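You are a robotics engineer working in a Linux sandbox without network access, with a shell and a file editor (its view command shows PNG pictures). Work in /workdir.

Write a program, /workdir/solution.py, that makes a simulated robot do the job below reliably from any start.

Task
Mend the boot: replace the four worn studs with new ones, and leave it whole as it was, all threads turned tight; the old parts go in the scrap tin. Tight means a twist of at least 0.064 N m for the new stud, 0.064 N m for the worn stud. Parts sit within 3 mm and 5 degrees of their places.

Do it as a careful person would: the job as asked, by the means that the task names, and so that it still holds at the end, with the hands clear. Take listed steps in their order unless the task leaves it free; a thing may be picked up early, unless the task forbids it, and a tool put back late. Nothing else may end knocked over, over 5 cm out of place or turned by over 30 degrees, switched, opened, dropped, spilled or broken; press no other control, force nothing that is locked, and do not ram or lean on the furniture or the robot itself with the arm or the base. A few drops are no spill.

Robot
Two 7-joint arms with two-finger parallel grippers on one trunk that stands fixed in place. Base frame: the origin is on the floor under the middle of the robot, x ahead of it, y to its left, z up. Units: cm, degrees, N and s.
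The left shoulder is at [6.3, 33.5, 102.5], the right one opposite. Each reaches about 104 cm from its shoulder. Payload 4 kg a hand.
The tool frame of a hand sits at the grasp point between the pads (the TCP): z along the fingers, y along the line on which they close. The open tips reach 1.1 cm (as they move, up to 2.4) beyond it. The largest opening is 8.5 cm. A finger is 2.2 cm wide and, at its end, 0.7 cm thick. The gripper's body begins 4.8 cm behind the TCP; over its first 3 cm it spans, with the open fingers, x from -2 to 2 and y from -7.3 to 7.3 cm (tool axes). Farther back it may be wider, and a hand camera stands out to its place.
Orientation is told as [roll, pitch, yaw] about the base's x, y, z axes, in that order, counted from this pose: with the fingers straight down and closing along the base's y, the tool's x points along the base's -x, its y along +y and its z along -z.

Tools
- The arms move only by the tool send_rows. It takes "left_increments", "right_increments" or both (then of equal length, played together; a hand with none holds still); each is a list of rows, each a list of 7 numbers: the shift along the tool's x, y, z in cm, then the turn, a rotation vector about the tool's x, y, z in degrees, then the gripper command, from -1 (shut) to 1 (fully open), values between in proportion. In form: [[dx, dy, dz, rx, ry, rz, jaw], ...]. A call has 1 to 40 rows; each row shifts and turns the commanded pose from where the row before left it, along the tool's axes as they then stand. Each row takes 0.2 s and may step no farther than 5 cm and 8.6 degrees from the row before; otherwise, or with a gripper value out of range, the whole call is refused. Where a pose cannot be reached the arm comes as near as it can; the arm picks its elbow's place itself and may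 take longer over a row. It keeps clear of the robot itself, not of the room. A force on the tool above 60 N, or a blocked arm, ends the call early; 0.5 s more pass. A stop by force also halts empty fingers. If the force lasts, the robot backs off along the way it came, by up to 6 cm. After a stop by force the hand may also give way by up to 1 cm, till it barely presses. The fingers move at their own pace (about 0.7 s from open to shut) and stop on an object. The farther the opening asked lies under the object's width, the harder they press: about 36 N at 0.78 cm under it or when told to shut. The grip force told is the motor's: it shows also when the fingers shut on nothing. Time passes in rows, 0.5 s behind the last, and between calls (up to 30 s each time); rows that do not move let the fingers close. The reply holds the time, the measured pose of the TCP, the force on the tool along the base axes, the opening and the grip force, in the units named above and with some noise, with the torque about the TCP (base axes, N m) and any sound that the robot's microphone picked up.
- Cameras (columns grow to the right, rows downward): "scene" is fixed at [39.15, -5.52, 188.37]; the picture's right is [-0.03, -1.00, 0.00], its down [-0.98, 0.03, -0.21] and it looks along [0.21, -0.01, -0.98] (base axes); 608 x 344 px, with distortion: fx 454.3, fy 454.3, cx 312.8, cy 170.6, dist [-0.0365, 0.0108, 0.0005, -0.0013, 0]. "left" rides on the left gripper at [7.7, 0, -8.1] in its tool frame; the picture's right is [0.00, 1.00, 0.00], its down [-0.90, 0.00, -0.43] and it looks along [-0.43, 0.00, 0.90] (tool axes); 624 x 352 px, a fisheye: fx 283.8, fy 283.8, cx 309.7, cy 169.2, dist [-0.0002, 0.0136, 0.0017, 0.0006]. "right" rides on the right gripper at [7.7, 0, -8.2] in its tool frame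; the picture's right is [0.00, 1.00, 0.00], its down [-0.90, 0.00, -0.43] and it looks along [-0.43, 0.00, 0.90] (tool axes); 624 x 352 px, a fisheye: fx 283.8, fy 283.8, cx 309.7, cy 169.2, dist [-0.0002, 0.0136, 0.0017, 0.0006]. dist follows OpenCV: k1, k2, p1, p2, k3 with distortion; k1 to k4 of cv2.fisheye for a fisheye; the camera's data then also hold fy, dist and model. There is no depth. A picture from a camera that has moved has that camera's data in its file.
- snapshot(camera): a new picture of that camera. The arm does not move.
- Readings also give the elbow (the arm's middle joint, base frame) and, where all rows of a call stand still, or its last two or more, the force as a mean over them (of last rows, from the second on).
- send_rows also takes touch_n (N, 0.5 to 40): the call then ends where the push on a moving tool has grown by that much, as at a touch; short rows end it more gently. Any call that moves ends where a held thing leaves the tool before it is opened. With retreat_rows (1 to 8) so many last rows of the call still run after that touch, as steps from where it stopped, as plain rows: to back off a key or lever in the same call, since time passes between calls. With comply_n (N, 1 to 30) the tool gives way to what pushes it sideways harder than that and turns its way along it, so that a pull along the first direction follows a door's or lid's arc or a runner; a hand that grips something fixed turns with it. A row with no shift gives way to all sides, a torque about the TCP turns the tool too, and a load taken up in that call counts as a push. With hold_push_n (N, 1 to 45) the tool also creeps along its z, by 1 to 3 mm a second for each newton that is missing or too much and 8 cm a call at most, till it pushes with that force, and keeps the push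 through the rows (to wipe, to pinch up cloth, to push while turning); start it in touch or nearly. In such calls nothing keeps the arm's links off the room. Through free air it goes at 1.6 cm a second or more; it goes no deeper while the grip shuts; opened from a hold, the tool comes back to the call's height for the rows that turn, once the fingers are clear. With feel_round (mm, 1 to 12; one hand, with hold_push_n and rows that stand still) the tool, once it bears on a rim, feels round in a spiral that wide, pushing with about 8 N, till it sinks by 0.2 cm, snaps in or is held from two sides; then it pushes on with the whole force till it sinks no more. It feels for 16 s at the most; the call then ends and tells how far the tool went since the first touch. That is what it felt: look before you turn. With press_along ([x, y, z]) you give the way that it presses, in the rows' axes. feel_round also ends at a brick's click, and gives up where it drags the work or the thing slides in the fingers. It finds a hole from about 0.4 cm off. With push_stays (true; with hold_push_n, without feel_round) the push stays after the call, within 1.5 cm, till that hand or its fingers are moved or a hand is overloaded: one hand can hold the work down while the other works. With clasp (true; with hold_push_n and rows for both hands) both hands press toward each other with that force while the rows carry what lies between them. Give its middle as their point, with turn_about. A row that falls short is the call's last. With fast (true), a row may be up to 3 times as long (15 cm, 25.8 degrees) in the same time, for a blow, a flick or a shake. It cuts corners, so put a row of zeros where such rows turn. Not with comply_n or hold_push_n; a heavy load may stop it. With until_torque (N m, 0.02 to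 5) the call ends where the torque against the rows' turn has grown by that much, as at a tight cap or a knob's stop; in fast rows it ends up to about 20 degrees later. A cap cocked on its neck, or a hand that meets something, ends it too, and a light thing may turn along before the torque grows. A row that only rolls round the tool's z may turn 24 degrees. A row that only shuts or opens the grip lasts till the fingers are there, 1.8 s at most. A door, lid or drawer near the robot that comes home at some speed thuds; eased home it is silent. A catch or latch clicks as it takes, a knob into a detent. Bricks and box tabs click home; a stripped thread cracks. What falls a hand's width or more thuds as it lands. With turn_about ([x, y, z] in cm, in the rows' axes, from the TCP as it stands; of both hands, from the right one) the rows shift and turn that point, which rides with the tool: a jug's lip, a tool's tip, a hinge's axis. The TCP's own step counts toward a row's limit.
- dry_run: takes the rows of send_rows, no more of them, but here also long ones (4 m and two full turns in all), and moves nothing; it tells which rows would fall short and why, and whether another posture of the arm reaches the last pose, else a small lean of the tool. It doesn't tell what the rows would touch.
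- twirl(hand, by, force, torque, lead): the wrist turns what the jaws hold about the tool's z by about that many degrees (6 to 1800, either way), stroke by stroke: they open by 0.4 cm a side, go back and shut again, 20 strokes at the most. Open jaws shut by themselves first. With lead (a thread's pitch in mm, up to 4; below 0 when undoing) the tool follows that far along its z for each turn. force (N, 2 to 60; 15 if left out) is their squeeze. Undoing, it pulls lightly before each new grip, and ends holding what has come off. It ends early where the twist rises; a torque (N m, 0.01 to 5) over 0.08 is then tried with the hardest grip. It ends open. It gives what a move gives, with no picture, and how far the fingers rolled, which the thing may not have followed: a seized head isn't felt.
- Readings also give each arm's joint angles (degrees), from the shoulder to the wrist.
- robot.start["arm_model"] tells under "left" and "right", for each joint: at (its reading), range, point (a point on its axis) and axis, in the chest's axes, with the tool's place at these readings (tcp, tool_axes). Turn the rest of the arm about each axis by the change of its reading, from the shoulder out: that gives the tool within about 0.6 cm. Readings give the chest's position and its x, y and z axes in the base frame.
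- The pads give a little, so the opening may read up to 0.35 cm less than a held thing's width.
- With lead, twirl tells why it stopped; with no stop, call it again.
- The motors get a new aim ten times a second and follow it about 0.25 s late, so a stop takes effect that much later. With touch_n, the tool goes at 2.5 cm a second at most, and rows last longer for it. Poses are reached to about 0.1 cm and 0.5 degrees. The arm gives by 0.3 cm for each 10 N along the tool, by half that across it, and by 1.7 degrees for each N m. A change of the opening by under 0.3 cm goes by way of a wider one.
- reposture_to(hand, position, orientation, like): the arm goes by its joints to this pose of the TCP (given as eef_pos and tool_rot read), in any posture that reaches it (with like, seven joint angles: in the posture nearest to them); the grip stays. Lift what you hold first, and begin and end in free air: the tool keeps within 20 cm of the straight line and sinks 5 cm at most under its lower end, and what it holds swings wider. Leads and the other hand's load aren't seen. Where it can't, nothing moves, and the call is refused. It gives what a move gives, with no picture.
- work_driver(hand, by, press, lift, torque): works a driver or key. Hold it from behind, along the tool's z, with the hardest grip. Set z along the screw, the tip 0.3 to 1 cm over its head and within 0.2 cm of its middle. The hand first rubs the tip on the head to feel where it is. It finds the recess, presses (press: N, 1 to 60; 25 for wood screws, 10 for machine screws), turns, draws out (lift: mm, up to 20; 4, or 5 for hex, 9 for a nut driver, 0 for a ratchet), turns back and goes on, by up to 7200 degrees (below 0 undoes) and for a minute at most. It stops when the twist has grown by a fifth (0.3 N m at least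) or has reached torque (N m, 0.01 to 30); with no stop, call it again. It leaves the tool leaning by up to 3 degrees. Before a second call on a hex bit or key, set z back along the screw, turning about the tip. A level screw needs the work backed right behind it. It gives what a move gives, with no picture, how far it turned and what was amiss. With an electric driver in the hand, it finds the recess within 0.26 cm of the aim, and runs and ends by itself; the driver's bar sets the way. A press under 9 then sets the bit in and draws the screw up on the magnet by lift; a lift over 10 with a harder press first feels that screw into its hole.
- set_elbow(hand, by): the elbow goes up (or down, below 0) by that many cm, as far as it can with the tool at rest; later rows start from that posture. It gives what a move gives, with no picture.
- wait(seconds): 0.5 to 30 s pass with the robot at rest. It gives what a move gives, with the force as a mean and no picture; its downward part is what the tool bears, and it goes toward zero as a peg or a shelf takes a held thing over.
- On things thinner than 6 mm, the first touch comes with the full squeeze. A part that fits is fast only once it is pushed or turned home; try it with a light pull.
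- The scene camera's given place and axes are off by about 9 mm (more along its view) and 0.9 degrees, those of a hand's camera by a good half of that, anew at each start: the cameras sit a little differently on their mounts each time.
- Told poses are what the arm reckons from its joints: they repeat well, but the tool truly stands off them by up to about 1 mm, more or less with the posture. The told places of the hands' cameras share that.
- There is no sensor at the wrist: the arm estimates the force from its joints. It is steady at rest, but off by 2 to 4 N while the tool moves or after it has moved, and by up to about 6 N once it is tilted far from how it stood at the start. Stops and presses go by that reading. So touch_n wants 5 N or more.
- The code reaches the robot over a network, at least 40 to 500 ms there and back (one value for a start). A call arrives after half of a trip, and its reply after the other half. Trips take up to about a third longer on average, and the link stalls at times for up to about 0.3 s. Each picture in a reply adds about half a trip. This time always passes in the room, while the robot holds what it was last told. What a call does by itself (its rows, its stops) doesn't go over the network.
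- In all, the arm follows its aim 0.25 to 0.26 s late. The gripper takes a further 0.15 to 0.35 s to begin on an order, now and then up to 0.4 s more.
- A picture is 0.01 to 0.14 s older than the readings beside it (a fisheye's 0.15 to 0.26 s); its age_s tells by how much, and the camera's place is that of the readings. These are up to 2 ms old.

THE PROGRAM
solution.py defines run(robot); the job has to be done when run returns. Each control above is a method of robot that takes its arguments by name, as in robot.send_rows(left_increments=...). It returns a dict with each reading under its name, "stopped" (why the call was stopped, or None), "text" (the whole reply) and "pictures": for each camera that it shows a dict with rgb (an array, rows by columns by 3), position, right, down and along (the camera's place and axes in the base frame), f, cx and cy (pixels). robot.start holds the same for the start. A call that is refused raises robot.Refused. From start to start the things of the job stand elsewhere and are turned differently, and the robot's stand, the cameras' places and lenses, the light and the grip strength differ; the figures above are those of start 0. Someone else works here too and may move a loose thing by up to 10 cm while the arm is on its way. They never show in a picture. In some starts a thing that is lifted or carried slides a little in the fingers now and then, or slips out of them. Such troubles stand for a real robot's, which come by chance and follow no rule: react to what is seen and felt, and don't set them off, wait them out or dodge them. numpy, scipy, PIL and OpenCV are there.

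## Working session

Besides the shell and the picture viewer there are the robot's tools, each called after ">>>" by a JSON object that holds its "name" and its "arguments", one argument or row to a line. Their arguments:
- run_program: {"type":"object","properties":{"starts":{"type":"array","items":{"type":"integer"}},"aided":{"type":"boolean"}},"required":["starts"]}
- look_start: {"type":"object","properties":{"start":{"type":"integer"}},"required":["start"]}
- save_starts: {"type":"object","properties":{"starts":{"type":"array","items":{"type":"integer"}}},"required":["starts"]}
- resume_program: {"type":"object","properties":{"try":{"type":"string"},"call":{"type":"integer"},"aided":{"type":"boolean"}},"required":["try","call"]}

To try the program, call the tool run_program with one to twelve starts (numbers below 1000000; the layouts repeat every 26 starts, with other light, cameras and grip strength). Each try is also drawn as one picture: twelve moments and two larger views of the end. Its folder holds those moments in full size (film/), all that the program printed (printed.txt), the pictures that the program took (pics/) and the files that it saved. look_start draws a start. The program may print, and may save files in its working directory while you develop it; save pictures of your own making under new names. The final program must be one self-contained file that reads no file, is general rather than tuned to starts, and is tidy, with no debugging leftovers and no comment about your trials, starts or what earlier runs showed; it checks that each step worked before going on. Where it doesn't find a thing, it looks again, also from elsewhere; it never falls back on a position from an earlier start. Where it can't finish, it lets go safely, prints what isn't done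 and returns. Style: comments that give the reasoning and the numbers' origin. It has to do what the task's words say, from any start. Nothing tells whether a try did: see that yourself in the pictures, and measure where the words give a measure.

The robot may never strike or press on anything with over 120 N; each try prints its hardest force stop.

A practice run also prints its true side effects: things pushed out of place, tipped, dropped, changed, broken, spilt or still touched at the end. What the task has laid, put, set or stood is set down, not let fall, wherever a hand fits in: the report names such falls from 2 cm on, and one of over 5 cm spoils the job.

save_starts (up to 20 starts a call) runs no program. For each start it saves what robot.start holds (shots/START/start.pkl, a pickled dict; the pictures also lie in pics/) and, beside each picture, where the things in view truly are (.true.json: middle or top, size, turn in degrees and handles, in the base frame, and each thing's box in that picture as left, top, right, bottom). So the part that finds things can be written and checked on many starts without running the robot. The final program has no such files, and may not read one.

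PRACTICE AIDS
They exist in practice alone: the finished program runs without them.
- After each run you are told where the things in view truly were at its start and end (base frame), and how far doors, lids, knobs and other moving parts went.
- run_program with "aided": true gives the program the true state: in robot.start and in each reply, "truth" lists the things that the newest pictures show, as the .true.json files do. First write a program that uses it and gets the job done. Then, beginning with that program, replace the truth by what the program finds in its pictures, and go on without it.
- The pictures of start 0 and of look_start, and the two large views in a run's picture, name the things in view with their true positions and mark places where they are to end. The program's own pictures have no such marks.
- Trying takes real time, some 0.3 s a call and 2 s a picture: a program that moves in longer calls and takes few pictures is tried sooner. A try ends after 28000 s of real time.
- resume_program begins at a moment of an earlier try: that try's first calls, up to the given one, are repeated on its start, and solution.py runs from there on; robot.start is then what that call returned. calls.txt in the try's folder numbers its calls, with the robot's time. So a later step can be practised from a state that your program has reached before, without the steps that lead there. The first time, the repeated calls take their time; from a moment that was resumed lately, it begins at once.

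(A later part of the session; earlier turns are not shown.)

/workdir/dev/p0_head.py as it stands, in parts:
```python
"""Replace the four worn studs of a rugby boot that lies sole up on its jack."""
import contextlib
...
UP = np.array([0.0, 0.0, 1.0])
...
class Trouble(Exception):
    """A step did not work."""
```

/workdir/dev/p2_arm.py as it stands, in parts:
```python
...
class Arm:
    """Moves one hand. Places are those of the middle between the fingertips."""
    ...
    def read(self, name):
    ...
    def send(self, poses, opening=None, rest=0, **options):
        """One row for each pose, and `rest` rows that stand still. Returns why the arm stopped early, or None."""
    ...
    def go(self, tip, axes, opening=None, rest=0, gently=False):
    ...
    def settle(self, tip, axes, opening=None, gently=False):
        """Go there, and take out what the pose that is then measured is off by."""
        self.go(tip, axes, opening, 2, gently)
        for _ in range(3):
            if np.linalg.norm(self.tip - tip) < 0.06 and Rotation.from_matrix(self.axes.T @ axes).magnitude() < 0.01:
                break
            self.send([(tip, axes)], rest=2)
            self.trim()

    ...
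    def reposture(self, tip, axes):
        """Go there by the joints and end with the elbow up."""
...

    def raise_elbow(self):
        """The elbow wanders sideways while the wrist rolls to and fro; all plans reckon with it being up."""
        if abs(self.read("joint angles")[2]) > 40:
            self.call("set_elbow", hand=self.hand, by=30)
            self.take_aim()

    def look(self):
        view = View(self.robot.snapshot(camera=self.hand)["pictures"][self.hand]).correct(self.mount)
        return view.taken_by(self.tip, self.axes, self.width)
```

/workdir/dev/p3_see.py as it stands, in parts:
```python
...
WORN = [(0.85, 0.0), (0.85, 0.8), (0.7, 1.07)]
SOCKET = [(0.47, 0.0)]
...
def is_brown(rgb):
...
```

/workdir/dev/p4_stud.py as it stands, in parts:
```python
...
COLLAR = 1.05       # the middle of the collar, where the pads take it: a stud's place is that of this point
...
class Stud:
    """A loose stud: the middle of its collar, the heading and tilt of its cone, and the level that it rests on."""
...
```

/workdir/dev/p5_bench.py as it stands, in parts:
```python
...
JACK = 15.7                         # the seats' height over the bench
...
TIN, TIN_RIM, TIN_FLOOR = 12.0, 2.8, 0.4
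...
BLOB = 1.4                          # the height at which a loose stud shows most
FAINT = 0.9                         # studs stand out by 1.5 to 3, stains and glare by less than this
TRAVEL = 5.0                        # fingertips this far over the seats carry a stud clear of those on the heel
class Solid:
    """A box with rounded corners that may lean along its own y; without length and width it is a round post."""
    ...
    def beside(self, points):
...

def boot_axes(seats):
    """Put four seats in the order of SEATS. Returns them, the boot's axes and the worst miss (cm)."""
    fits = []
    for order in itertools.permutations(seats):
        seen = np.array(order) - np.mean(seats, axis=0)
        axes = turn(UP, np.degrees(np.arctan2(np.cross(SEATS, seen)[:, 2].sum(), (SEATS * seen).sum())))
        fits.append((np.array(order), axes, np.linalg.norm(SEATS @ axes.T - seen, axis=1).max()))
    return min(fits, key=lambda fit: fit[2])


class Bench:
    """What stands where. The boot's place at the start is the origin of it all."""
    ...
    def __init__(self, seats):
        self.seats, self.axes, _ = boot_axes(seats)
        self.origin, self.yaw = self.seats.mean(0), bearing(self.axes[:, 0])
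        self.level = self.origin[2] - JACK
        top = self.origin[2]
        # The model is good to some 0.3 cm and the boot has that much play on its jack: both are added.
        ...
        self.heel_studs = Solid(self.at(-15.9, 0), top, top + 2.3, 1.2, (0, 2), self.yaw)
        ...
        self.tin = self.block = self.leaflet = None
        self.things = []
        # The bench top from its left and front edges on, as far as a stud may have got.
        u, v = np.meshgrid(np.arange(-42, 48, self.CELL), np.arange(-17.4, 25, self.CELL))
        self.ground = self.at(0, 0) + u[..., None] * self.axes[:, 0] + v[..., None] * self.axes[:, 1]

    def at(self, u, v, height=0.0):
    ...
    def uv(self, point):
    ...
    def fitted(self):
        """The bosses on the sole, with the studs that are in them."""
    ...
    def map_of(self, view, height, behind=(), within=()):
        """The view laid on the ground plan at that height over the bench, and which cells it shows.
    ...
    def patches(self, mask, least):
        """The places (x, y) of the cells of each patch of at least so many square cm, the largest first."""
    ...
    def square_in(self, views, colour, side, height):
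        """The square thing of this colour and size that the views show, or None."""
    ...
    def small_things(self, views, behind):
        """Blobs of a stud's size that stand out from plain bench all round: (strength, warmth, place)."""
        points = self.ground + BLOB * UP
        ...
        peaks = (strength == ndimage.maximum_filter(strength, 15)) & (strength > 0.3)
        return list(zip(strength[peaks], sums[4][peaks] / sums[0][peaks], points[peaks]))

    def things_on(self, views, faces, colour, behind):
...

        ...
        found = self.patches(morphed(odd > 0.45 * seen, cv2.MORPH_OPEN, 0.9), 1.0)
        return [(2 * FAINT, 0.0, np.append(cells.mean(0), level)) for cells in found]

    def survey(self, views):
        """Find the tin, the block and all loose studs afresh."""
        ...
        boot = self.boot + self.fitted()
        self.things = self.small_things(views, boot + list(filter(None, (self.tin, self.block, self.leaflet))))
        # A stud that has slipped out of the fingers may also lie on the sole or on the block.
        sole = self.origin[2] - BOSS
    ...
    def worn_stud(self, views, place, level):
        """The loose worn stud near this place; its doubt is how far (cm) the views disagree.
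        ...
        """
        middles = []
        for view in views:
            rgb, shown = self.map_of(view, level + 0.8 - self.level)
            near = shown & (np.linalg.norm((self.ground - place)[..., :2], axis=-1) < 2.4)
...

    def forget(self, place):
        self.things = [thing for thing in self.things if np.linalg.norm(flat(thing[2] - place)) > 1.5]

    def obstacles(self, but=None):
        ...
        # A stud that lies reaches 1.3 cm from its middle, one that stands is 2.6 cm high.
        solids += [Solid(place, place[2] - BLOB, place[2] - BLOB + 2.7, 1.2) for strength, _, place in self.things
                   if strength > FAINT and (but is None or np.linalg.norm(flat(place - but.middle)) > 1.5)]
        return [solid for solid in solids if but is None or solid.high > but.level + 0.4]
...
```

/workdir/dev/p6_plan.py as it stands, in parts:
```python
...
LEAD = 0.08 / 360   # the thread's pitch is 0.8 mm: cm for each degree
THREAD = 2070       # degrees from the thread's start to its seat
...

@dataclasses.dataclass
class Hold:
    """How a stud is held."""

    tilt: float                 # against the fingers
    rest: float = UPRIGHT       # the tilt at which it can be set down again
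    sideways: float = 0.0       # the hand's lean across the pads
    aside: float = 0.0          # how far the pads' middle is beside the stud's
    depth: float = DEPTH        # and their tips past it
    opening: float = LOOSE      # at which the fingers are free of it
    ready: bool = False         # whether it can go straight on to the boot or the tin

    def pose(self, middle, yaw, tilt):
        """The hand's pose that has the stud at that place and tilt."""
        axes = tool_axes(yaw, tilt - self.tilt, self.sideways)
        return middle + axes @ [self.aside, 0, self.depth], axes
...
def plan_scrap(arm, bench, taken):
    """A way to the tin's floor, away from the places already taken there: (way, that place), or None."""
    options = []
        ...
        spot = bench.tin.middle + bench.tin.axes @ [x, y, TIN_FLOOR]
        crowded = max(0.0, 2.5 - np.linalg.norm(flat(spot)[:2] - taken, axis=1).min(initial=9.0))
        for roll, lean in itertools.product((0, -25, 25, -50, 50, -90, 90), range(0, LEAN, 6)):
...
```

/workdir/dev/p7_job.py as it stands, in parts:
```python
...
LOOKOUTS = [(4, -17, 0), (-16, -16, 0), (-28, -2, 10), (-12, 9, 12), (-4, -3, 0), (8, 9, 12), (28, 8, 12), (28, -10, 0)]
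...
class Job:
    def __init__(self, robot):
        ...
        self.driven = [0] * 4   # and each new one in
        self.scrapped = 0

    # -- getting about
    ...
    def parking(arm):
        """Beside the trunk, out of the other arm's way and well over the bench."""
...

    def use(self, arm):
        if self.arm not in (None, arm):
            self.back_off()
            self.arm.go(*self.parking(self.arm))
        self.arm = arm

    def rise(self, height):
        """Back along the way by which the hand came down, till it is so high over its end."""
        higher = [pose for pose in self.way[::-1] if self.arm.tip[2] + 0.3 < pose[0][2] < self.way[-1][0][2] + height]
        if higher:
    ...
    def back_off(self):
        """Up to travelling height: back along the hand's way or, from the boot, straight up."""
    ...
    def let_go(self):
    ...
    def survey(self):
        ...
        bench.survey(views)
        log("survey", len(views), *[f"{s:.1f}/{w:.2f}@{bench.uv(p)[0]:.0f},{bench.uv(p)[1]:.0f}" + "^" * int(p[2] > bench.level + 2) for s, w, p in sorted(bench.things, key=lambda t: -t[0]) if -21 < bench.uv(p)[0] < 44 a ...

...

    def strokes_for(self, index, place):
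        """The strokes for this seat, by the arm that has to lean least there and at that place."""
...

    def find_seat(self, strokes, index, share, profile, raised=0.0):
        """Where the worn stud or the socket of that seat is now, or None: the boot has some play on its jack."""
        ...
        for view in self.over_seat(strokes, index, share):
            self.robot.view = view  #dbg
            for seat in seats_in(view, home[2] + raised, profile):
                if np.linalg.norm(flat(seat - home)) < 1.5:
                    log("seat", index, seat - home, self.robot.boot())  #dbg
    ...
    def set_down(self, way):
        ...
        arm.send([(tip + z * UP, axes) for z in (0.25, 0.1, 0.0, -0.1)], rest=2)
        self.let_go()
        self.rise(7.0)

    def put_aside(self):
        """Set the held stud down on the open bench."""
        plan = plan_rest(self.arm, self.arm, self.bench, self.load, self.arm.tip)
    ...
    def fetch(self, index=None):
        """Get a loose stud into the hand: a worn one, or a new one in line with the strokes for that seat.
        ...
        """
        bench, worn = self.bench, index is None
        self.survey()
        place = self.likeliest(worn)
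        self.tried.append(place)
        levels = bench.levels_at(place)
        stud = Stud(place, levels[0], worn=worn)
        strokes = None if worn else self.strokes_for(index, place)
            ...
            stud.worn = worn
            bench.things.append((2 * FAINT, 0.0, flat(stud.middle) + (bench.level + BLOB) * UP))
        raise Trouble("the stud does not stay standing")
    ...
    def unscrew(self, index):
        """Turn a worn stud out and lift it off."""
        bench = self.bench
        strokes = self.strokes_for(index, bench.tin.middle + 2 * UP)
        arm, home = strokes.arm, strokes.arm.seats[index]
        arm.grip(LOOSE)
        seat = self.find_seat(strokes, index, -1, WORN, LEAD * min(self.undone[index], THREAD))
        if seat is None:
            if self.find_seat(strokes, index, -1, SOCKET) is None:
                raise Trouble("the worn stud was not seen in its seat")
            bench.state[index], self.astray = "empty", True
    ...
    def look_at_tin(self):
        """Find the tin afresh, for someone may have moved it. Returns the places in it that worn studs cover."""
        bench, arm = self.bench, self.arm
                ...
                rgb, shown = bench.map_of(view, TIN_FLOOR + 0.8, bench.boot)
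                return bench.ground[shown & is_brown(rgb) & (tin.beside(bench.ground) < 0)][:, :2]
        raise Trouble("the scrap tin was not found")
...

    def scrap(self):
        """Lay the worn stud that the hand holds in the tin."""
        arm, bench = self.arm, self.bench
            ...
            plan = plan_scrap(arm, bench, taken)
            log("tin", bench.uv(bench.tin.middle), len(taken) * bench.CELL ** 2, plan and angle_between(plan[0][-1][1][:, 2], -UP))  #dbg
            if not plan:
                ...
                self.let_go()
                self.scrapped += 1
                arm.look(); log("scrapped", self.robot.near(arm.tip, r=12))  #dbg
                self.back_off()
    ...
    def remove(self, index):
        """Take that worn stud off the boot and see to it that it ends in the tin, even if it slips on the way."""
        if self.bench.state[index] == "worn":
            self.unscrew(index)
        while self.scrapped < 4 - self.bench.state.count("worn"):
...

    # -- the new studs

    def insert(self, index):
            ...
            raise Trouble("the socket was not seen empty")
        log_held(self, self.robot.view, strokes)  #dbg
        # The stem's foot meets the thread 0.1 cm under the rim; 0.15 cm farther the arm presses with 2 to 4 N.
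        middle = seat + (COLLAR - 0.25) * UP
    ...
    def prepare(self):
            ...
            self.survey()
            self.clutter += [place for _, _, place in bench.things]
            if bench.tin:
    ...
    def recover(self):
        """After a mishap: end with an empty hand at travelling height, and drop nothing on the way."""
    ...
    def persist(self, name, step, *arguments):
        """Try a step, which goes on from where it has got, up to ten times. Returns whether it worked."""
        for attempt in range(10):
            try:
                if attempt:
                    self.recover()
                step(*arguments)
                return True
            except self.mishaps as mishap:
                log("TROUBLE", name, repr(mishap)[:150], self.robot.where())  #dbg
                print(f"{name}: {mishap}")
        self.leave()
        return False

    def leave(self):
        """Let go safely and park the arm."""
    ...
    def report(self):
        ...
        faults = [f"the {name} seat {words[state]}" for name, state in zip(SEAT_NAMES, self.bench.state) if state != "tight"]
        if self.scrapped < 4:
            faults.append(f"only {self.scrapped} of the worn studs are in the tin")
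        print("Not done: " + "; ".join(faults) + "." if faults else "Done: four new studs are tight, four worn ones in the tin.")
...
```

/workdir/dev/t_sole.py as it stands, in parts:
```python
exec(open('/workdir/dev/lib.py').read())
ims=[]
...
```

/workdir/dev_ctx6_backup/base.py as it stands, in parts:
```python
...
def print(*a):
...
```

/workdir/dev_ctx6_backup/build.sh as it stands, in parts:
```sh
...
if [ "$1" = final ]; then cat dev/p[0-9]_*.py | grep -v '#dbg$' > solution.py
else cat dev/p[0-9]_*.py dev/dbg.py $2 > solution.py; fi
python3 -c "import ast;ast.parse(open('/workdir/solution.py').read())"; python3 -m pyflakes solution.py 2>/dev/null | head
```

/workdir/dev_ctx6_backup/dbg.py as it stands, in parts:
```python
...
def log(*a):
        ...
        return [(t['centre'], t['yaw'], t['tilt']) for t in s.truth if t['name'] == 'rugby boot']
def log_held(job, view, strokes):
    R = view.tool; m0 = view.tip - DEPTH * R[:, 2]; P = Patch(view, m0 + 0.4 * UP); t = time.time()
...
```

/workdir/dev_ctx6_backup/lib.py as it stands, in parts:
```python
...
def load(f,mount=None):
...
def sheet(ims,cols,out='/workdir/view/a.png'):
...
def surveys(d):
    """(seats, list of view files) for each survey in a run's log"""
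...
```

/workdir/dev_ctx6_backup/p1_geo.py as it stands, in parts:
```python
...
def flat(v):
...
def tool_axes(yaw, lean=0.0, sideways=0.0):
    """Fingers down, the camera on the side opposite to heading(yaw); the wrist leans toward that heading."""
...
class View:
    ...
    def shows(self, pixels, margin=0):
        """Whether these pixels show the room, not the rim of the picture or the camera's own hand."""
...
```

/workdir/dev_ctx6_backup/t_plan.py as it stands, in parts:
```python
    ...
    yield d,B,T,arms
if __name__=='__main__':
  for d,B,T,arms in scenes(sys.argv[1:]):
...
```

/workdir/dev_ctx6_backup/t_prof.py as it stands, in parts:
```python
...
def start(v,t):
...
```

```bash
cd /workdir; cat > dev/t_post.py <<'E'
import re,glob,sys,numpy as np
for d in sorted(sum((glob.glob(f'/workdir/runs/{r}_*') for r in sys.argv[1:]),[])):
    Q={'l':[],'r':[]};oor=0;ends={}
    for l in open(d+'/log.txt'):
        m=re.match(r'#(\d+) \S+ (\S+) ([lr]) .* w \S+ \S+ (\[[-\d, ]*\])(.*)',l)
        if m and int(m[1])>2:
            Q[m[3]].append(eval(m[4]))
            if 'out of reach' in m[5] and m[2]!='set_e':
                k=re.search(r'row \d+: ([^\']*)',m[5]); k=k[1][:18] if k else '?'; ends[k]=ends.get(k,0)+1
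    print(d[-11:],*[f"{h}: q1 {q[:,0].min()}..{q[:,0].max()} q2min {q[:,1].min()} q3 {q[:,2].min()}..{q[:,2].max()} q5 {q[:,4].min()}..{q[:,4].max()} |" for h in Q for q in [np.array(Q[h])] if len(q)>20],ends)
E
python3 dev/t_post.py 015 016; python3 - <<'E'
import pickle
s=pickle.load(open('/workdir/runs/016_start24/start.pkl','rb'))
print(s['arm_model']['left']['range'])
E
grep '^#' runs/016_start24/log.txt | awk '{print}' | python3 -c "
import sys,re
p=None
for l in sys.stdin:
    m=re.match(r'#(\d+) \S+ (\S+) ([lr]) (\d*) .*?(\[[-\d., ]*\]) (\[[-\d., ]*\]) F.* w \S+ \S+ (\[[-\d, ]*\])(.*)',l)
    if m and m[3]=='l':
        q=eval(m[7])
        if (p is None or abs(q[2]-p[2])>35) and int(m[1])<660: print(m[1],m[2],m[4],m[5],m[6],q); p=q
" | head -40
```

```text
015_start29 r: q1 -48..42 q2min -6 q3 -64..68 q5 -50..53 | {}
015_start30 l: q1 -12..175 q2min -77 q3 -33..130 q5 -80..71 | r: q1 -64..71 q2min -7 q3 -67..66 q5 -86..92 | {'joint 1 at its end': 15}
015_start32 l: q1 -5..53 q2min -6 q3 -59..60 q5 -48..49 | r: q1 -33..53 q2min -6 q3 -67..73 q5 -59..51 | {}
015_start35 r: q1 -33..52 q2min -6 q3 -76..70 q5 -51..57 | {}
015_start40 r: q1 -42..61 q2min -6 q3 -82..79 q5 -52..59 | {}
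015_start42 l: q1 -6..57 q2min -8 q3 -57..58 q5 -46..48 | r: q1 -18..52 q2min -6 q3 -61..66 q5 -48..47 | {}
015_start43 r: q1 -27..45 q2min -6 q3 -68..62 q5 -47..54 | {}
015_start54 l: q1 -15..38 q2min -6 q3 -30..32 q5 -28..27 | r: q1 -53..64 q2min -6 q3 -61..62 q5 -48..52 | {}
015_start59 {'the arm would m': 6}
015_start63 l: q1 -17..90 q2min -18 q3 -62..88 q5 -85..82 | r: q1 -23..73 q2min -23 q3 -58..75 q5 -97..48 | {'the arm would meet': 3}
015_start75 l: q1 2..60 q2min -9 q3 -62..74 q5 -55..50 | r: q1 -15..55 q2min -6 q3 -46..45 q5 -37..40 | {}
015_start88 l: q1 -3..68 q2min -9 q3 -59..78 q5 -59..47 | r: q1 -16..57 q2min -6 q3 -59..68 q5 -59..46 | {}
016_start13 l: q1 -16..67 q2min -48 q3 -65..76 q5 -101..59 | r: q1 -60..53 q2min -7 q3 -48..32 q5 -18..32 | {}
016_start18 l: q1 -59..175 q2min -77 q3 -91..140 q5 -46..78 | {}
016_start20 l: q1 2..61 q2min -12 q3 -45..53 q5 -39..37 | r: q1 -76..45 q2min -5 q3 -68..59 q5 -47..61 | {}
016_start21 l: q1 -19..66 q2min -35 q3 -41..56 q5 -28..33 | r: q1 -169..44 q2min -93 q3 -153..5 q5 -77..31 | {}
016_start22 r: q1 -62..51 q2min -5 q3 -67..71 q5 -49..50 | {}
016_start24 l: q1 -49..175 q2min -82 q3 -93..166 q5 -52..101 | {'joint 1 at its end': 17}
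016_start29 r: q1 -63..41 q2min -5 q3 -61..62 q5 -47..49 | {}
016_start30 r: q1 -131..41 q2min -5 q3 -118..64 q5 -48..55 | {}
/016_start5 l: q1 -3..92 q2min -45 q3 -68..82 q5 -57..49 | r: q1 -61..57 q2min -7 q3 -49..39 q5 -58..34 | {}
016_start59 l: q1 -78..167 q2min -63 q3 -83..171 q5 -50..61 | {}
016_start63 l: q1 -21..88 q2min -45 q3 -62..72 q5 -54..48 | r: q1 -61..51 q2min -13 q3 -46..53 q5 -17..35 | {}
/016_start8 l: q1 -15..64 q2min -28 q3 -42..58 q5 -18..35 | r: q1 -93..44 q2min -5 q3 -66..59 q5 -46..63 | {}
[[-175.0, 175.0], [-126.0, 126.0], [-175.0, 175.0], [2.0, 145.0], [-175.0, 175.0], [-117.0, 117.0], [-175.0, 175.0]]
2 repos  [18.02, 57.96, 114.86] [0.0, 0.2, 134.4] [-60, -5, 4, 92, 0, 92, 109]
40 send_ 13 [51.09, 39.57, 93.31] [0.0, 0.0, -51.2] [36, 49, 84, 96, -50, 82, -74]
42 send_ 13 [51.13, 39.65, 93.17] [0.1, 0.2, 68.6] [-49, 50, -78, 92, 50, 79, 76]
44 send_ 13 [51.18, 39.62, 93.34] [0.2, 0.0, -51.3] [36, 49, 84, 96, -50, 81, -74]
46 send_ 13 [51.16, 39.64, 93.25] [-0.2, -0.1, 68.5] [-49, 50, -78, 93, 50, 79, 75]
48 send_ 13 [51.16, 39.6, 93.36] [0.1, -0.2, -51.5] [36, 49, 84, 96, -50, 81, -73]
50 send_ 13 [51.16, 39.62, 93.35] [-0.1, 0.1, 68.4] [-49, 50, -78, 92, 50, 79, 75]
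52 send_ 13 [51.2, 39.59, 93.41] [0.0, 0.0, -51.5] [36, 49, 84, 95, -50, 82, -74]
54 send_ 13 [51.15, 39.64, 93.39] [0.1, 0.0, 68.4] [-49, 50, -78, 92, 50, 79, 75]
56 send_ 13 [51.18, 39.58, 93.47] [0.1, 0.0, -51.5] [36, 49, 84, 96, -50, 82, -74]
58 send_ 13 [51.2, 39.65, 93.37] [-0.1, -0.1, 68.3] [-49, 50, -78, 92, 50, 79, 75]
60 send_ 13 [51.19, 39.6, 93.45] [0.0, 0.0, -51.6] [36, 49, 84, 95, -50, 82, -73]
62 send_ 13 [51.12, 39.64, 93.5] [0.1, 0.1, 68.1] [-49, 50, -78, 92, 50, 79, 76]
64 send_ 13 [51.17, 39.62, 93.55] [0.2, 0.0, -51.4] [37, 51, 87, 96, -52, 84, -72]
66 send_ 13 [51.17, 39.66, 93.51] [0.0, -0.2, 68.7] [-49, 62, -93, 92, 62, 92, 66]
68 send_ 13 [51.22, 39.53, 93.57] [0.2, -0.1, -51.6] [37, 51, 87, 96, -52, 84, -72]
70 send_ 13 [51.22, 39.61, 93.51] [0.1, -0.2, 68.4] [-49, 62, -93, 92, 62, 92, 67]
72 send_ 13 [51.21, 39.58, 93.64] [-0.1, -0.2, -51.7] [36, 51, 87, 95, -52, 84, -71]
82 set_e  [29.08, 55.37, 98.05] [-0.2, 9.9, -135.8] [76, 3, 126, 122, -4, 49, 9]
97 send_ 14 [50.8, 40.21, 98.15] [-0.2, 0.0, 118.8] [126, -61, 77, 91, 60, 99, 17]
149 send_ 8 [50.74, 40.66, 95.43] [16.2, -0.2, -171.0] [6, 30, 41, 93, -35, 74, 36]
297 send_ 13 [54.97, 43.6, 93.25] [0.1, 0.1, -47.9] [27, 51, 79, 86, -51, 83, -78]
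299 send_ 13 [54.98, 43.69, 93.24] [-0.1, 0.0, 72.2] [-48, 52, -74, 83, 50, 81, 80]
301 send_ 13 [55.11, 43.58, 93.27] [0.0, 0.0, -48.1] [26, 49, 76, 86, -48, 81, -80]
303 send_ 13 [55.04, 43.61, 93.2] [0.3, 0.0, 71.9] [-47, 54, -75, 83, 52, 83, 79]
305 send_ 13 [55.12, 43.57, 93.28] [0.1, -0.1, -47.7] [26, 50, 77, 86, -49, 82, -79]
307 send_ 13 [55.11, 43.57, 93.29] [-0.1, 0.0, 72.0] [-47, 52, -72, 83, 49, 80, 81]
309 send_ 13 [55.2, 43.53, 93.39] [0.1, 0.0, -47.9] [27, 51, 79, 86, -50, 83, -78]
311 send_ 13 [55.25, 43.58, 93.33] [-0.2, 0.0, 72.2] [-47, 53, -74, 83, 51, 81, 80]
313 send_ 13 [55.2, 43.55, 93.46] [0.1, 0.0, -47.7] [27, 52, 81, 86, -52, 85, -78]
315 send_ 13 [55.12, 43.61, 93.42] [0.0, 0.0, 72.3] [-48, 54, -76, 83, 52, 83, 79]
317 send_ 13 [55.31, 43.49, 93.5] [-0.1, 0.1, -47.8] [26, 50, 77, 85, -49, 83, -80]
319 send_ 13 [55.25, 43.53, 93.51] [-0.1, -0.1, 71.8] [-47, 52, -73, 83, 49, 81, 81]
321 send_ 13 [55.15, 43.53, 93.56] [-0.1, 0.1, -47.4] [27, 51, 79, 86, -50, 84, -79]
323 send_ 13 [55.21, 43.61, 93.51] [0.2, 0.0, 72.2] [-47, 53, -74, 82, 51, 82, 80]
325 send_ 13 [55.17, 43.52, 93.54] [0.0, 0.2, -47.7] [27, 52, 80, 86, -51, 85, -78]
327 send_ 13 [55.17, 43.51, 93.49] [0.0, 0.1, 72.2] [-48, 54, -76, 82, 52, 83, 79]
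329 send_ 13 [55.18, 43.53, 93.64] [0.3, 0.1, -47.6] [26, 49, 75, 86, -47, 81, -81]
341 send_ 11 [45.58, 24.65, 98.92] [-0.2, -0.1, -135.9] [38, 18, 35, 98, -11, 67, -43]
521 send_ 26 [60.94, 16.04, 98.16] [-0.2, 0.2, 52.7] [16, 39, -2, 61, 1, 78, 109]
```

```bash
cd /workdir; for d in runs/015_*; do echo -n "$(basename $d) "; grep '^tin' $d/log.txt | sed 's/.*\] //' | cut -d' ' -f1 | tr '\n' ' '; echo; done; cat > /tmp/a.py <<'E'
exec(open('/workdir/dev/lib.py').read())
for s in (59,18,5,21,13,24):
    d=f'/workdir/runs/016_start{s}'
    S=surveys(d)
    seats,F=S[2] if s!=24 else S[6]
    b=Bench(seats); V=[load(f) for f in F]; b.survey(V)
    behind=b.boot+b.fitted()+[b.tin,b.block,b.leaflet]
    odd=seen=0
    for v in V:
        rgb,sh=b.map_of(v,BLOB,[x for x in behind if x]); odd=odd+(sh&is_brown(rgb)); seen=seen+sh
    T={tuple(b.uv(np.array(t['centre'])).round(1))+(t['centre'][2],) for v in V for t in v.truth if t['name']=='worn stud' and t['centre'][2]<80}
    print(s,T)
    print('   ',[(b.uv(np.append(c.mean(0),0)).round(1).tolist(),np.round(sorted(cv2.minAreaRect(c)[1]),1).tolist(),round(len(c)*b.CELL**2,1)) for c in b.patches(odd>0.45*seen,0.6) if max(cv2.minAreaRect(c)[1])<6])
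    cv2.imwrite(f'/tmp/m{s}.png',(255*odd/np.maximum(seen,1)*0.8+40*(seen>0))[::-1].astype(np.uint8))
sheet([cv2.imread(f'/tmp/m{s}.png') for s in (59,18,5,21,13,24)],2)
E
python3 /tmp/a.py
```

```text
015_start29 0.0 1.8 3.915 5.985 
015_start30 0.0 2.047 4.162 6.615 
015_start32 0.0 1.665 3.487 6.547 
015_start35 0.0 1.777 3.555 5.152 
015_start40 0.0 1.71 3.667 5.535 
015_start42 0.0 1.732 3.532 5.242 
015_start43 0.855 2.947 5.107 6.638 
015_start54 0.0 8.348 9.202 11.52 
015_start59 
015_start63 0.0 1.71 3.307 5.175 
015_start75 0.0 1.417 2.655 3.96 
015_start88 0.0 1.823 3.577 5.445 
59 {(np.float64(-29.0), np.float64(-2.4), 76.2), (np.float64(-11.2), np.float64(6.0), 77.4)}
    [([-29.4, 23.7], [2.9, 3.0], 6.7), ([-11.7, 6.0], [1.1, 3.3], 2.5), ([-7.6, 24.7], [0.6, 4.4], 2.4), ([-28.4, 19.3], [1.5, 2.0], 2.1), ([-27.7, 13.5], [1.3, 2.4], 1.8)]
18 {(np.float64(-27.4), np.float64(1.5), 76.3), (np.float64(-16.8), np.float64(6.0), 77.4)}
    [([-17.5, 5.9], [1.9, 3.1], 4.0), ([-7.7, 24.6], [1.1, 5.4], 3.9)]
5 {(np.float64(-5.7), np.float64(5.5), 77.4), (np.float64(-28.3), np.float64(-4.2), 76.2)}
    [([-7.7, 24.6], [0.8, 5.0], 3.0), ([-5.2, 5.5], [0.9, 1.9], 1.3)]
21 {(np.float64(-28.4), np.float64(-6.6), 76.3), (np.float64(-6.7), np.float64(5.7), 77.5)}
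    [([-29.5, 23.6], [3.0, 3.2], 8.1), ([-7.6, 24.6], [0.7, 4.8], 3.0), ([-28.6, 19.4], [2.1, 2.1], 2.8), ([-28.0, 13.2], [1.2, 2.5], 2.3), ([-7.7, 6.0], [0.7, 3.2], 1.7), ([-29.3, 16.1], [1.1, 1.3], 0.7)]
13 {(np.float64(-20.9), np.float64(-7.5), 75.8), (np.float64(-29.0), np.float64(3.3), 76.2)}
    [([-7.6, 24.6], [0.9, 5.2], 3.8), ([-20.9, -7.6], [1.7, 1.8], 2.7)]
24 {(np.float64(-30.3), np.float64(9.2), 75.9)}
    [([-29.7, 9.7], [1.8, 1.9], 3.0), ([-7.9, 24.7], [0.5, 3.6], 1.7)]
```

View /workdir/view/a.png

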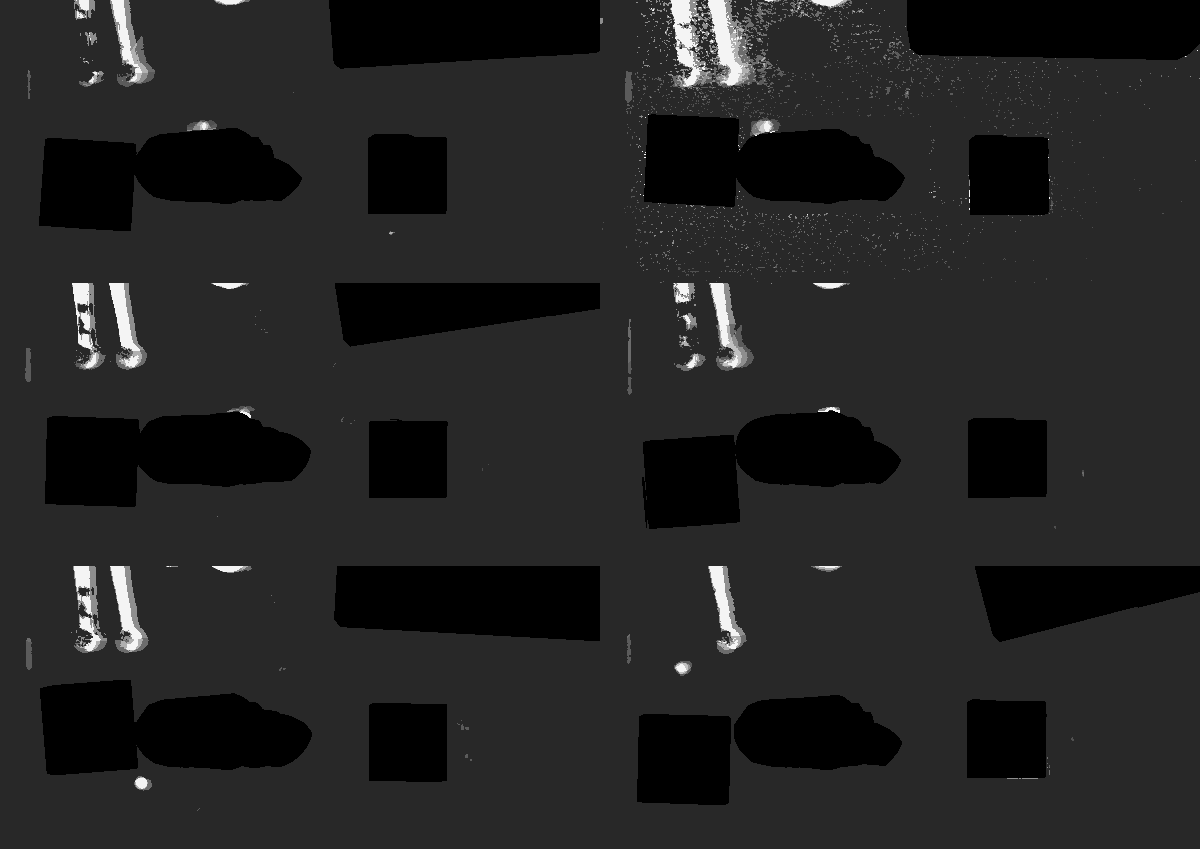

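```bash
cd /workdir; cat > dev/t_tin.py <<'E'
exec(open('/workdir/dev/lib.py').read())
def tins(d):
    out=[];cal={};last=0
    for l in open(d+'/log.txt'):
        if l.startswith('cal '): cal[l.split()[1]]=np.array(eval(l[l.index('[['):]))
        if l.startswith('#'): last=int(l[1:].split()[0]); hand={'l':'left','r':'right'}[l.split()[3]]
        if l.startswith('tin'): out.append((cal[hand],[f for f in sorted(glob.glob(d+'/v*.pkl')) if int(f[-8:-4])<=last+1][-1]))
    return out
if __name__=='__main__':
  ims=[]
  for s in (54,43,75,32):
    for seats,f in tins(f'/workdir/runs/015_start{s}'):
        b=Bench(seats); v=load(f); tin=b.square_in([v],is_green,TIN,TIN_RIM)
        rgb,sh=b.map_of(v,TIN_FLOOR+.8,b.boot); m=sh&is_brown(rgb)&(tin.beside(b.ground)<0)
        i,j=np.unravel_index(np.argmin(np.linalg.norm((b.ground-tin.middle)[...,:2],axis=-1)),m.shape)
        a=np.hstack([rgb[i-48:i+48,j-48:j+48,::-1],np.repeat(m[i-48:i+48,j-48:j+48,None]*255,3,-1)]).astype(np.uint8)
        ims.append(cv2.resize(a,(288,144)))
  sheet(ims,4)
E
python3 dev/t_tin.py
```

```text
(no output)
```

View /workdir/view/a.png

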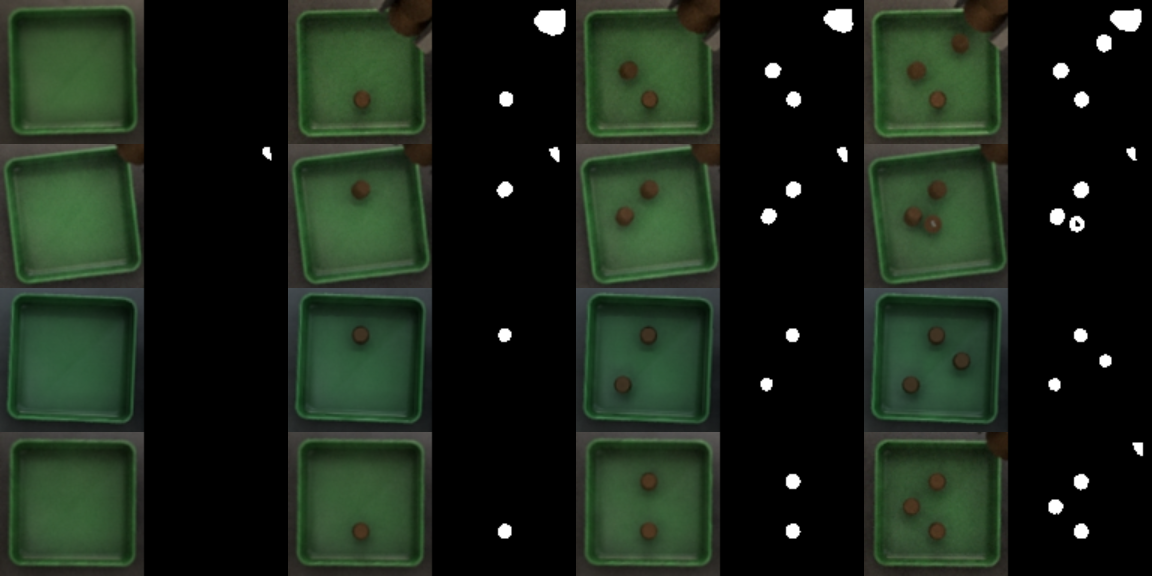

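```bash
cd /workdir; cp -r dev dev_ctx7_backup; python3 - <<'E'
import re
def sub(f,a,b,n=1):
    s=open(f).read(); assert s.count(a)>=1,(f,a[:60]); open(f,'w').write(s.replace(a,b) if n==0 else s.replace(a,b,n))
p5='dev/p5_bench.py'; p7='dev/p7_job.py'; p2='dev/p2_arm.py'
sub(p5,'''def boot_axes(seats):''','''@dataclasses.dataclass
class Blob:
    """Something small on the bench or the sole, and which kinds of stud it may be."""

    place: np.ndarray
    strength: float = 2 * FAINT
    new: bool = True
    worn: bool = True


def length_of(cells):
    return max(cv2.minAreaRect(cells)[1])


def boot_axes(seats):''')
sub(p5,'''        self.things = []
''','''        self.things = []
        self.brown_before = None    # the cells that were brown before any stud was off the boot
''')
sub(p5,'''"""Blobs of a stud's size that stand out from plain bench all round: (strength, warmth, place)."""''','''"""Blobs of a stud's size that stand out from plain bench all round; those with no warm colour may be steel."""''')
sub(p5,'''        return list(zip(strength[peaks], sums[4][peaks] / sums[0][peaks], points[peaks]))
''','''        return [Blob(*blob, worn=False) for blob in zip(points[peaks], strength[peaks], sums[4][peaks] < 0.09 * sums[0][peaks])]

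    def brown_things(self, views, behind):
        """Brown blobs of a worn stud's size that were not there at first. It is as dark as the bench, so only its colour shows."""
        maps = [self.map_of(view, BLOB, behind) for view in views]
        brown = sum(shown & is_brown(rgb) for rgb, shown in maps) > 0.45 * sum(shown for _, shown in maps)
        if self.brown_before is None:
            # The daubers' mottled handles break up into patches that differ from one look to the next: hence 2 cm all round.
            solid = cv2.morphologyEx(brown.astype(np.uint8), cv2.MORPH_OPEN, np.ones((5, 5)))
            self.brown_before = ndimage.distance_transform_edt(solid == 0) * self.CELL < 2
        return [Blob(np.append(cells.mean(0), self.level + BLOB), new=False)
                for cells in self.patches(brown & ~self.brown_before, 1.0) if length_of(cells) < 3.8]
''')
sub(p5,'''        return [(2 * FAINT, 0.0, np.append(cells.mean(0), level)) for cells in found]''','''        # Steel there takes on the colour of what it lies on, so the blob may be of either kind.
        return [Blob(np.append(cells.mean(0), level)) for cells in found]''')
sub(p5,'''        self.things = self.small_things(views, boot + list(filter(None, (self.tin, self.block, self.leaflet))))
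''','''        large = boot + list(filter(None, (self.tin, self.block, self.leaflet)))
        self.things = self.small_things(views, large) + self.brown_things(views, large)
''')
s=open(p5).read()
a=s.index('        middles = []\n        for view in views:\n            rgb, shown = self.map_of(view, level + 0.8'); b=s.index('    def forget(self, place):')
s=s[:a]+'''        middles, off = [], np.linalg.norm((self.ground - place)[..., :2], axis=-1)
        for view in views:
            rgb, shown = self.map_of(view, level + 0.8 - self.level)
            brown, bright, near = is_brown(rgb) & shown, rgb.sum(-1), shown & (off < 5)
            if self.block and self.block.beside(place) < 3 and (brown & near).any():
                # The block's wood is brown too, but twice as light.
                brown &= bright < 0.65 * np.percentile(bright[brown & near], 80)
            found = [cells for cells in self.patches(brown & near, 1.0) if np.linalg.norm(cells.mean(0) - place[:2]) < 2]
            if found and length_of(found[0]) > 3.2:
                raise Trouble("the brown thing is too long for a worn stud")
            middles += [cells.mean(0) for cells in found[:1]]
        if len(middles) < 2:
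            raise Trouble("no worn stud is there")
        return Stud(middles[-1], level, doubt=np.linalg.norm(middles[-1] - middles[0]) / 2, worn=True)

'''+s[b:]
open(p5,'w').write(s)
sub(p5,'''        self.things = [thing for thing in self.things if np.linalg.norm(flat(thing[2] - place)) > 1.5]''','''        self.things = [blob for blob in self.things if np.linalg.norm(flat(blob.place - place)) > 1.5]''')
sub(p5,'''        solids += [Solid(place, place[2] - BLOB, place[2] - BLOB + 2.7, 1.2) for strength, _, place in self.things
                   if strength > FAINT and (but is None or np.linalg.norm(flat(place - but.middle)) > 1.5)]''','''        solids += [Solid(blob.place, blob.place[2] - BLOB, blob.place[2] - BLOB + 2.7, 1.2) for blob in self.things
                   if blob.strength > FAINT and (but is None or np.linalg.norm(flat(blob.place - but.middle)) > 1.5)]''')

# arm
s=open(p2).read()
a=s.index('    def raise_elbow(self):'); b=s.index('    def look(self):')
s=s[:a]+'''    def twisted(self):
        """The elbow wanders sideways while the wrist rolls, and over the shoulder the upper arm may flip backward."""
        _, slope, twist, *_ = self.read("joint angles")
        return slope < -25 or abs(twist) > 60

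'''+s[b:]
open(p2,'w').write(s)
sub(p2,'''                break
            self.send([(tip, axes)], rest=2)''','''                break
            if np.linalg.norm(self.read("contact_force")) > 12:
                raise Trouble(f"the {self.hand} hand meets something")
            self.send([(tip, axes)], rest=2)''')

# job
sub(p7,'''        self.scrapped = 0
''','''        self.scrapped = set()   # the seats whose worn studs are in the tin
        self.failures = 0
        self.upset = False      # whether the last step broke off
''')
sub(p7,'''    def use(self, arm):
        if self.arm not in (None, arm):
            self.back_off()
            self.arm.go(*self.parking(self.arm))
        self.arm = arm
''','''    def park(self):
        """Every plan reckons with the elbow being up. Where the arm is parked, putting it up again hardly moves the hand."""
        arm = self.arm
        self.back_off()
        with contextlib.suppress(Trouble):
            arm.go(*self.parking(arm))
        if arm.twisted() or np.linalg.norm(arm.tip - self.parking(arm)[0]) > 3:
            arm.reposture(*self.parking(arm))

    def use(self, arm):
        if self.arm and (self.arm is not arm or arm.twisted() and not self.load and not self.way):
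            self.park()
        self.arm = arm
''')
sub(p7,'''        self.back_off()
        self.arm.raise_elbow()
        bench, views = self.bench, []
        lookouts = LOOKOUTS if bench.uv(self.arm.tip)[0] < 15 else LOOKOUTS[::-1]
        for u, v, lean in lookouts:
            tip, axes = bench.at(u, v, JACK + TRAVEL + 1), tool_axes(bench.yaw - 90, lean)
''','''        """Look over the bench and the sole; after each mishap from other places."""
        self.back_off()
        bench, views, shift = self.bench, [], (0, 6, -6)[self.failures % 3]
        lookouts = LOOKOUTS if bench.uv(self.arm.tip)[0] < 15 else LOOKOUTS[::-1]
        for u, v, lean in lookouts:
            tip, axes = bench.at(u + shift, v, JACK + TRAVEL + 1), tool_axes(bench.yaw - 90, lean)
''')
s=open(p7).read()
a=s.index('        log("survey"'); b=s.index('    def strokes_for(self')
s=s[:a]+'''        log("survey", len(views), *[f"{b.strength:.1f}{'n' * int(b.new)}{'w' * int(b.worn)}@{bench.uv(b.place)[0]:.0f},{bench.uv(b.place)[1]:.0f}" + "^" * int(b.place[2] > bench.level + 2) for b in sorted(bench.things, key=lambda b: -b.strength) if b.worn or -21 < bench.uv(b.place)[0] < 44 and -16.5 < bench.uv(b.place)[1] < 17][:8], bool(bench.tin), bool(bench.block), bool(bench.leaflet))  #dbg

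    def likeliest(self, worn):
        """The place of the blob that is most likely a loose stud of that kind."""
        def near(place, others):
            return sum(np.linalg.norm(place - other) < 1.5 for other in others)

        def odds(blob):
            u, v = self.bench.uv(blob.place)
            raised = blob.place[2] > self.bench.level + BLOB + 0.5
            # The new studs start on the bench round the jack and the block; farther off are polish tins and daubers.
            outside = u < -21 or not -16 < v < 14.5
            share = (0.5 if outside else 1) * 0.6 ** near(blob.place, self.tried)
            if (worn or raised or outside) and near(blob.place, self.clutter):
                share *= 0.1
            if raised:
                # Only a stud that got away can be up there, and then it may be in the way.
                share *= 1.5 if self.astray else 0.5
            return share * min(blob.strength, 2.5)

        blobs = [blob for blob in self.bench.things if (blob.worn if worn else blob.new)]
        if not blobs:
            raise Trouble(f"no loose {'worn' if worn else 'new'} stud was found")
        return max(blobs, key=odds).place

'''+s[b:]
open(p7,'w').write(s)
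sub(p7,'''    def find_seat(self, strokes, index, share, profile, raised=0.0):''','''    def find_seat(self, strokes, index, share, profile, raised=0.0, within=1.5):''')
sub(p7,'''            self.robot.view = view  #dbg
''','')
sub(p7,'''                if np.linalg.norm(flat(seat - home)) < 1.5:''','''                if np.linalg.norm(flat(seat - home)) < within:''')
sub(p7,'''        log_held(self, self.robot.view, strokes)  #dbg
''','')
sub(p7,'''        bench, worn = self.bench, index is None
        self.survey()
''','''        bench, worn = self.bench, index is None
        if self.failures % 4 == 3:
            # Now and then the other arm has a look: it reaches other lookouts.
            self.use(max((arm for arm in self.arms if arm.seats is not None), key=lambda arm: arm is not self.arm))
        self.survey()
''')
sub(p7,'''            bench.things.append((2 * FAINT, 0.0, flat(stud.middle) + (bench.level + BLOB) * UP))''','''            bench.things.append(Blob(flat(stud.middle) + (bench.level + BLOB) * UP))''')
sub(p7,'''        """Turn a worn stud out and lift it off."""
        bench = self.bench
''','''        """Turn a worn stud out and lift it off; also one that has slipped and fallen back into its socket."""
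        bench = self.bench
''')
sub(p7,'''        seat = self.find_seat(strokes, index, -1, WORN, LEAD * min(self.undone[index], THREAD))
        if seat is None:
            if self.find_seat(strokes, index, -1, SOCKET) is None:
''','''        was_out = bench.state[index] == "empty"
        seat = self.find_seat(strokes, index, -1, WORN, LEAD * min(self.undone[index], THREAD), 0.7 if was_out else 1.5)
        if seat is None:
            if not was_out and self.find_seat(strokes, index, -1, SOCKET) is None:
''')
sub(p7,'''        """Find the tin afresh, for someone may have moved it. Returns the places in it that worn studs cover."""''','''        """Find the tin afresh, for someone may have moved it. Returns the brown patches in it."""''')
sub(p7,'''                return bench.ground[shown & is_brown(rgb) & (tin.beside(bench.ground) < 0)][:, :2]''','''                return bench.patches(shown & is_brown(rgb) & (tin.beside(bench.ground) < 0), 0.7)''')
sub(p7,'''    def scrap(self):
        """Lay the worn stud that the hand holds in the tin."""''','''    def scrap(self, index):
        """Lay the worn stud of that seat, which the hand holds, in the tin."""''')
sub(p7,'''len(taken) * bench.CELL ** 2, plan''','''len(taken), plan''')
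sub(p7,'''                self.scrapped += 1
                arm.look()''','''                self.scrapped.add(index)
                arm.look()''')
s=open(p7).read()
a=s.index('        if self.bench.state[index] == "worn":\n            self.unscrew(index)'); b=s.index('    # -- the new studs')
s=s[:a]+'''        if index in self.scrapped:
            return
        self.unscrew(index)
        if not self.load:
            # It may have fallen into the tin. Two that touch there make one patch, over 2.7 cm long.
            if sum(1 + (length_of(cells) > 2.7) for cells in self.look_at_tin()) > len(self.scrapped):
                self.scrapped.add(index)
                return
            self.fetch()
        self.scrap(index)

'''+s[b:]
open(p7,'w').write(s)
sub(p7,'''[place for _, _, place in bench.things]''','''[blob.place for blob in bench.things]''')
sub(p7,'''        for attempt in range(10):
            try:
                if attempt:
                    self.recover()
                step(*arguments)
                return True
            except self.mishaps as mishap:
''','''        for _ in range(10):
            try:
                if self.upset:
                    self.recover()
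                step(*arguments)
                return True
            except self.mishaps as mishap:
                self.upset, self.failures = True, self.failures + 1
''')
sub(p7,'''        self.leave()
        return False
''','''        return False
''')
sub(p7,'''        self.let_go()
        self.back_off()

    def persist''','''        self.let_go()
        self.back_off()
        self.upset = False

    def persist''')
sub(p7,'''        if self.scrapped < 4:
            faults.append(f"only {self.scrapped} of the worn studs are in the tin")''','''        if len(self.scrapped) < 4:
            faults.append(f"only {len(self.scrapped)} of the worn studs are in the tin")''')
sub('dev/p6_plan.py','''"""A way to the tin's floor, away from the places already taken there: (way, that place), or None."""''','''"""A way to the tin's floor, away from the patches of it that are already taken: (way, that place), or None."""''')
sub('dev/p6_plan.py','''        crowded = max(0.0, 2.5 - np.linalg.norm(flat(spot)[:2] - taken, axis=1).min(initial=9.0))''','''        crowded = max([0.0] + [2.5 - np.linalg.norm(spot[:2] - cells, axis=1).min() for cells in taken])''')
s=open('dev/dbg.py').read(); open('dev/dbg.py','w').write(s[:s.index('def log_held')])
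E
grep -n 'self.use(' dev/p7_job.py
```

```text
128:            self.use(min(self.arms, key=lambda arm: np.linalg.norm(guess - [0, 10, 0] - arm.shoulder)))
143:        self.use(arm)
212:        self.use(strokes.arm)
247:                self.use(arm)
313:            self.use(max((arm for arm in self.arms if arm.seats is not None), key=lambda arm: arm is not self.arm))
565:        self.use(self.arm if self.arm in ready else ready[0])
568:            self.use(arm)
607:                self.use(None)
```

```bash
cd /workdir; python3 - <<'E'
s=open('dev/p5_bench.py').read()
s=s.replace("self.block.beside(place) < 3 and (brown & near).any():","self.block.beside(place) < 4 and (brown & near).sum() * self.CELL ** 2 > 7:")
open('dev/p5_bench.py','w').write(s)
E
cat > dev/t_worn.py <<'E'
exec(open('/workdir/dev/lib.py').read())
import re
for d in sorted(glob.glob('/workdir/runs/016_*')):
    S=surveys(d); b=Bench(S[0][0]); out=[]
    for k,(seats,F) in enumerate(S[:4]):
        V=[load(f) for f in F]; b.state=['empty','empty' if k>1 else 'worn','worn','worn'] if k else ['worn']*4; b.survey(V)
        T={tuple(b.uv(np.array(t['centre'])).round().astype(int).tolist()) for v in V for t in v.truth if t['name']=='worn stud' and t['centre'][2]<80 and b.tin.beside(np.array(t['centre']))>0}
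        out.append(f"{[b.uv(x.place).round().astype(int).tolist() for x in b.things if not x.new and x.worn]}/{list(T)}")
    res=[];last=0;prev=None
    for l in open(d+'/log.txt'):
        if l.startswith('#'): last=int(l[1:].split()[0])
        if l.startswith('seen') and l.rstrip().endswith('[]') and prev!='seen':
            m=np.array(eval(l[5:l.index(']')+1])); n=int(l.split()[-2])
            F=[f for f in sorted(glob.glob(d+'/v*.pkl')) if int(f[-8:-4])<=last+1][-n-1:]
            real="'worn'" in l
            try: st=b.worn_stud([load(f) for f in F],m,m[2]-COLLAR); r=f'{st.doubt:.2f}'
            except Trouble as e: r=str(e)[:9]
            res.append(('REAL:' if real else '')+r)
        if not l.startswith('#'): prev=l[:4]
    print(d[-7:],*out,res)
E
python3 dev/t_worn.py
```

```text
start13 []/[] []/[] [[-21, -8]]/[(-21, -7)] []/[] ['REAL:0.09', 'REAL:the brown']
start18 []/[] []/[] [[-17, 6]]/[(-17, 6)] [[-17, 6]]/[(-17, 6)] ['REAL:0.13', 'the brown', 'the brown', 'the brown', 'the brown', 'the brown', 'the brown', 'the brown', 'the brown']
start20 []/[] []/[] []/[(9, -29)] []/[(9, -29)] ['REAL:0.09', 'the brown']
start21 []/[] [[-30, 16]]/[] [[-8, 6]]/[(-7, 6)] [[-8, 6]]/[(-7, 6)] ['REAL:0.08', 'the brown', '0.49', 'no worn s']
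start22 []/[] []/[] []/[(-18, -52)] []/[(-18, -52)] ['REAL:0.07', '0.21', 'the brown']
start24 [[-28, 13]]/[] [[-28, 13]]/[] [[-28, 13]]/[] [[-28, 13]]/[] ['REAL:0.06', 'REAL:0.13', 'REAL:0.06', 'REAL:0.05', 'the brown', 'REAL:0.10']
start29 []/[] []/[] []/[(-81, -42)] [[42, -5]]/[(-81, -42)] ['REAL:0.07', '0.13', 'the brown']
start30 []/[] []/[] []/[(-125, 67)] []/[(-125, 67)] ['REAL:0.07', 'the brown', 'the brown', 'the brown', 'the brown', 'the brown', 'the brown', 'the brown', 'the brown', 'the brown']
_start5 []/[] []/[] [[-6, 6]]/[(-6, 6)] [[-5, 6]]/[(-6, 6)] ['REAL:0.16', 'the brown', 'the brown', 'the brown', 'the brown', 'the brown', 'the brown', 'the brown']
start59 [[-28, 13]]/[] [[-28, 13]]/[] [[-12, 6], [-28, 13]]/[(-11, 6)] [[-12, 6], [-28, 13]]/[(-11, 6)] ['REAL:0.13', 'the brown']
start63 []/[] []/[] []/[(-18, -47)] []/[(-18, -47)] ['REAL:0.17', 'no worn s', 'the brown', 'the brown', 'the brown']
_start8 []/[] []/[] []/[(-24, -22)] []/[(-24, -22)] ['REAL:0.11', 'the brown', 'the brown', 'the brown', 'the brown', 'the brown', 'the brown', '0.52', 'the brown']
```

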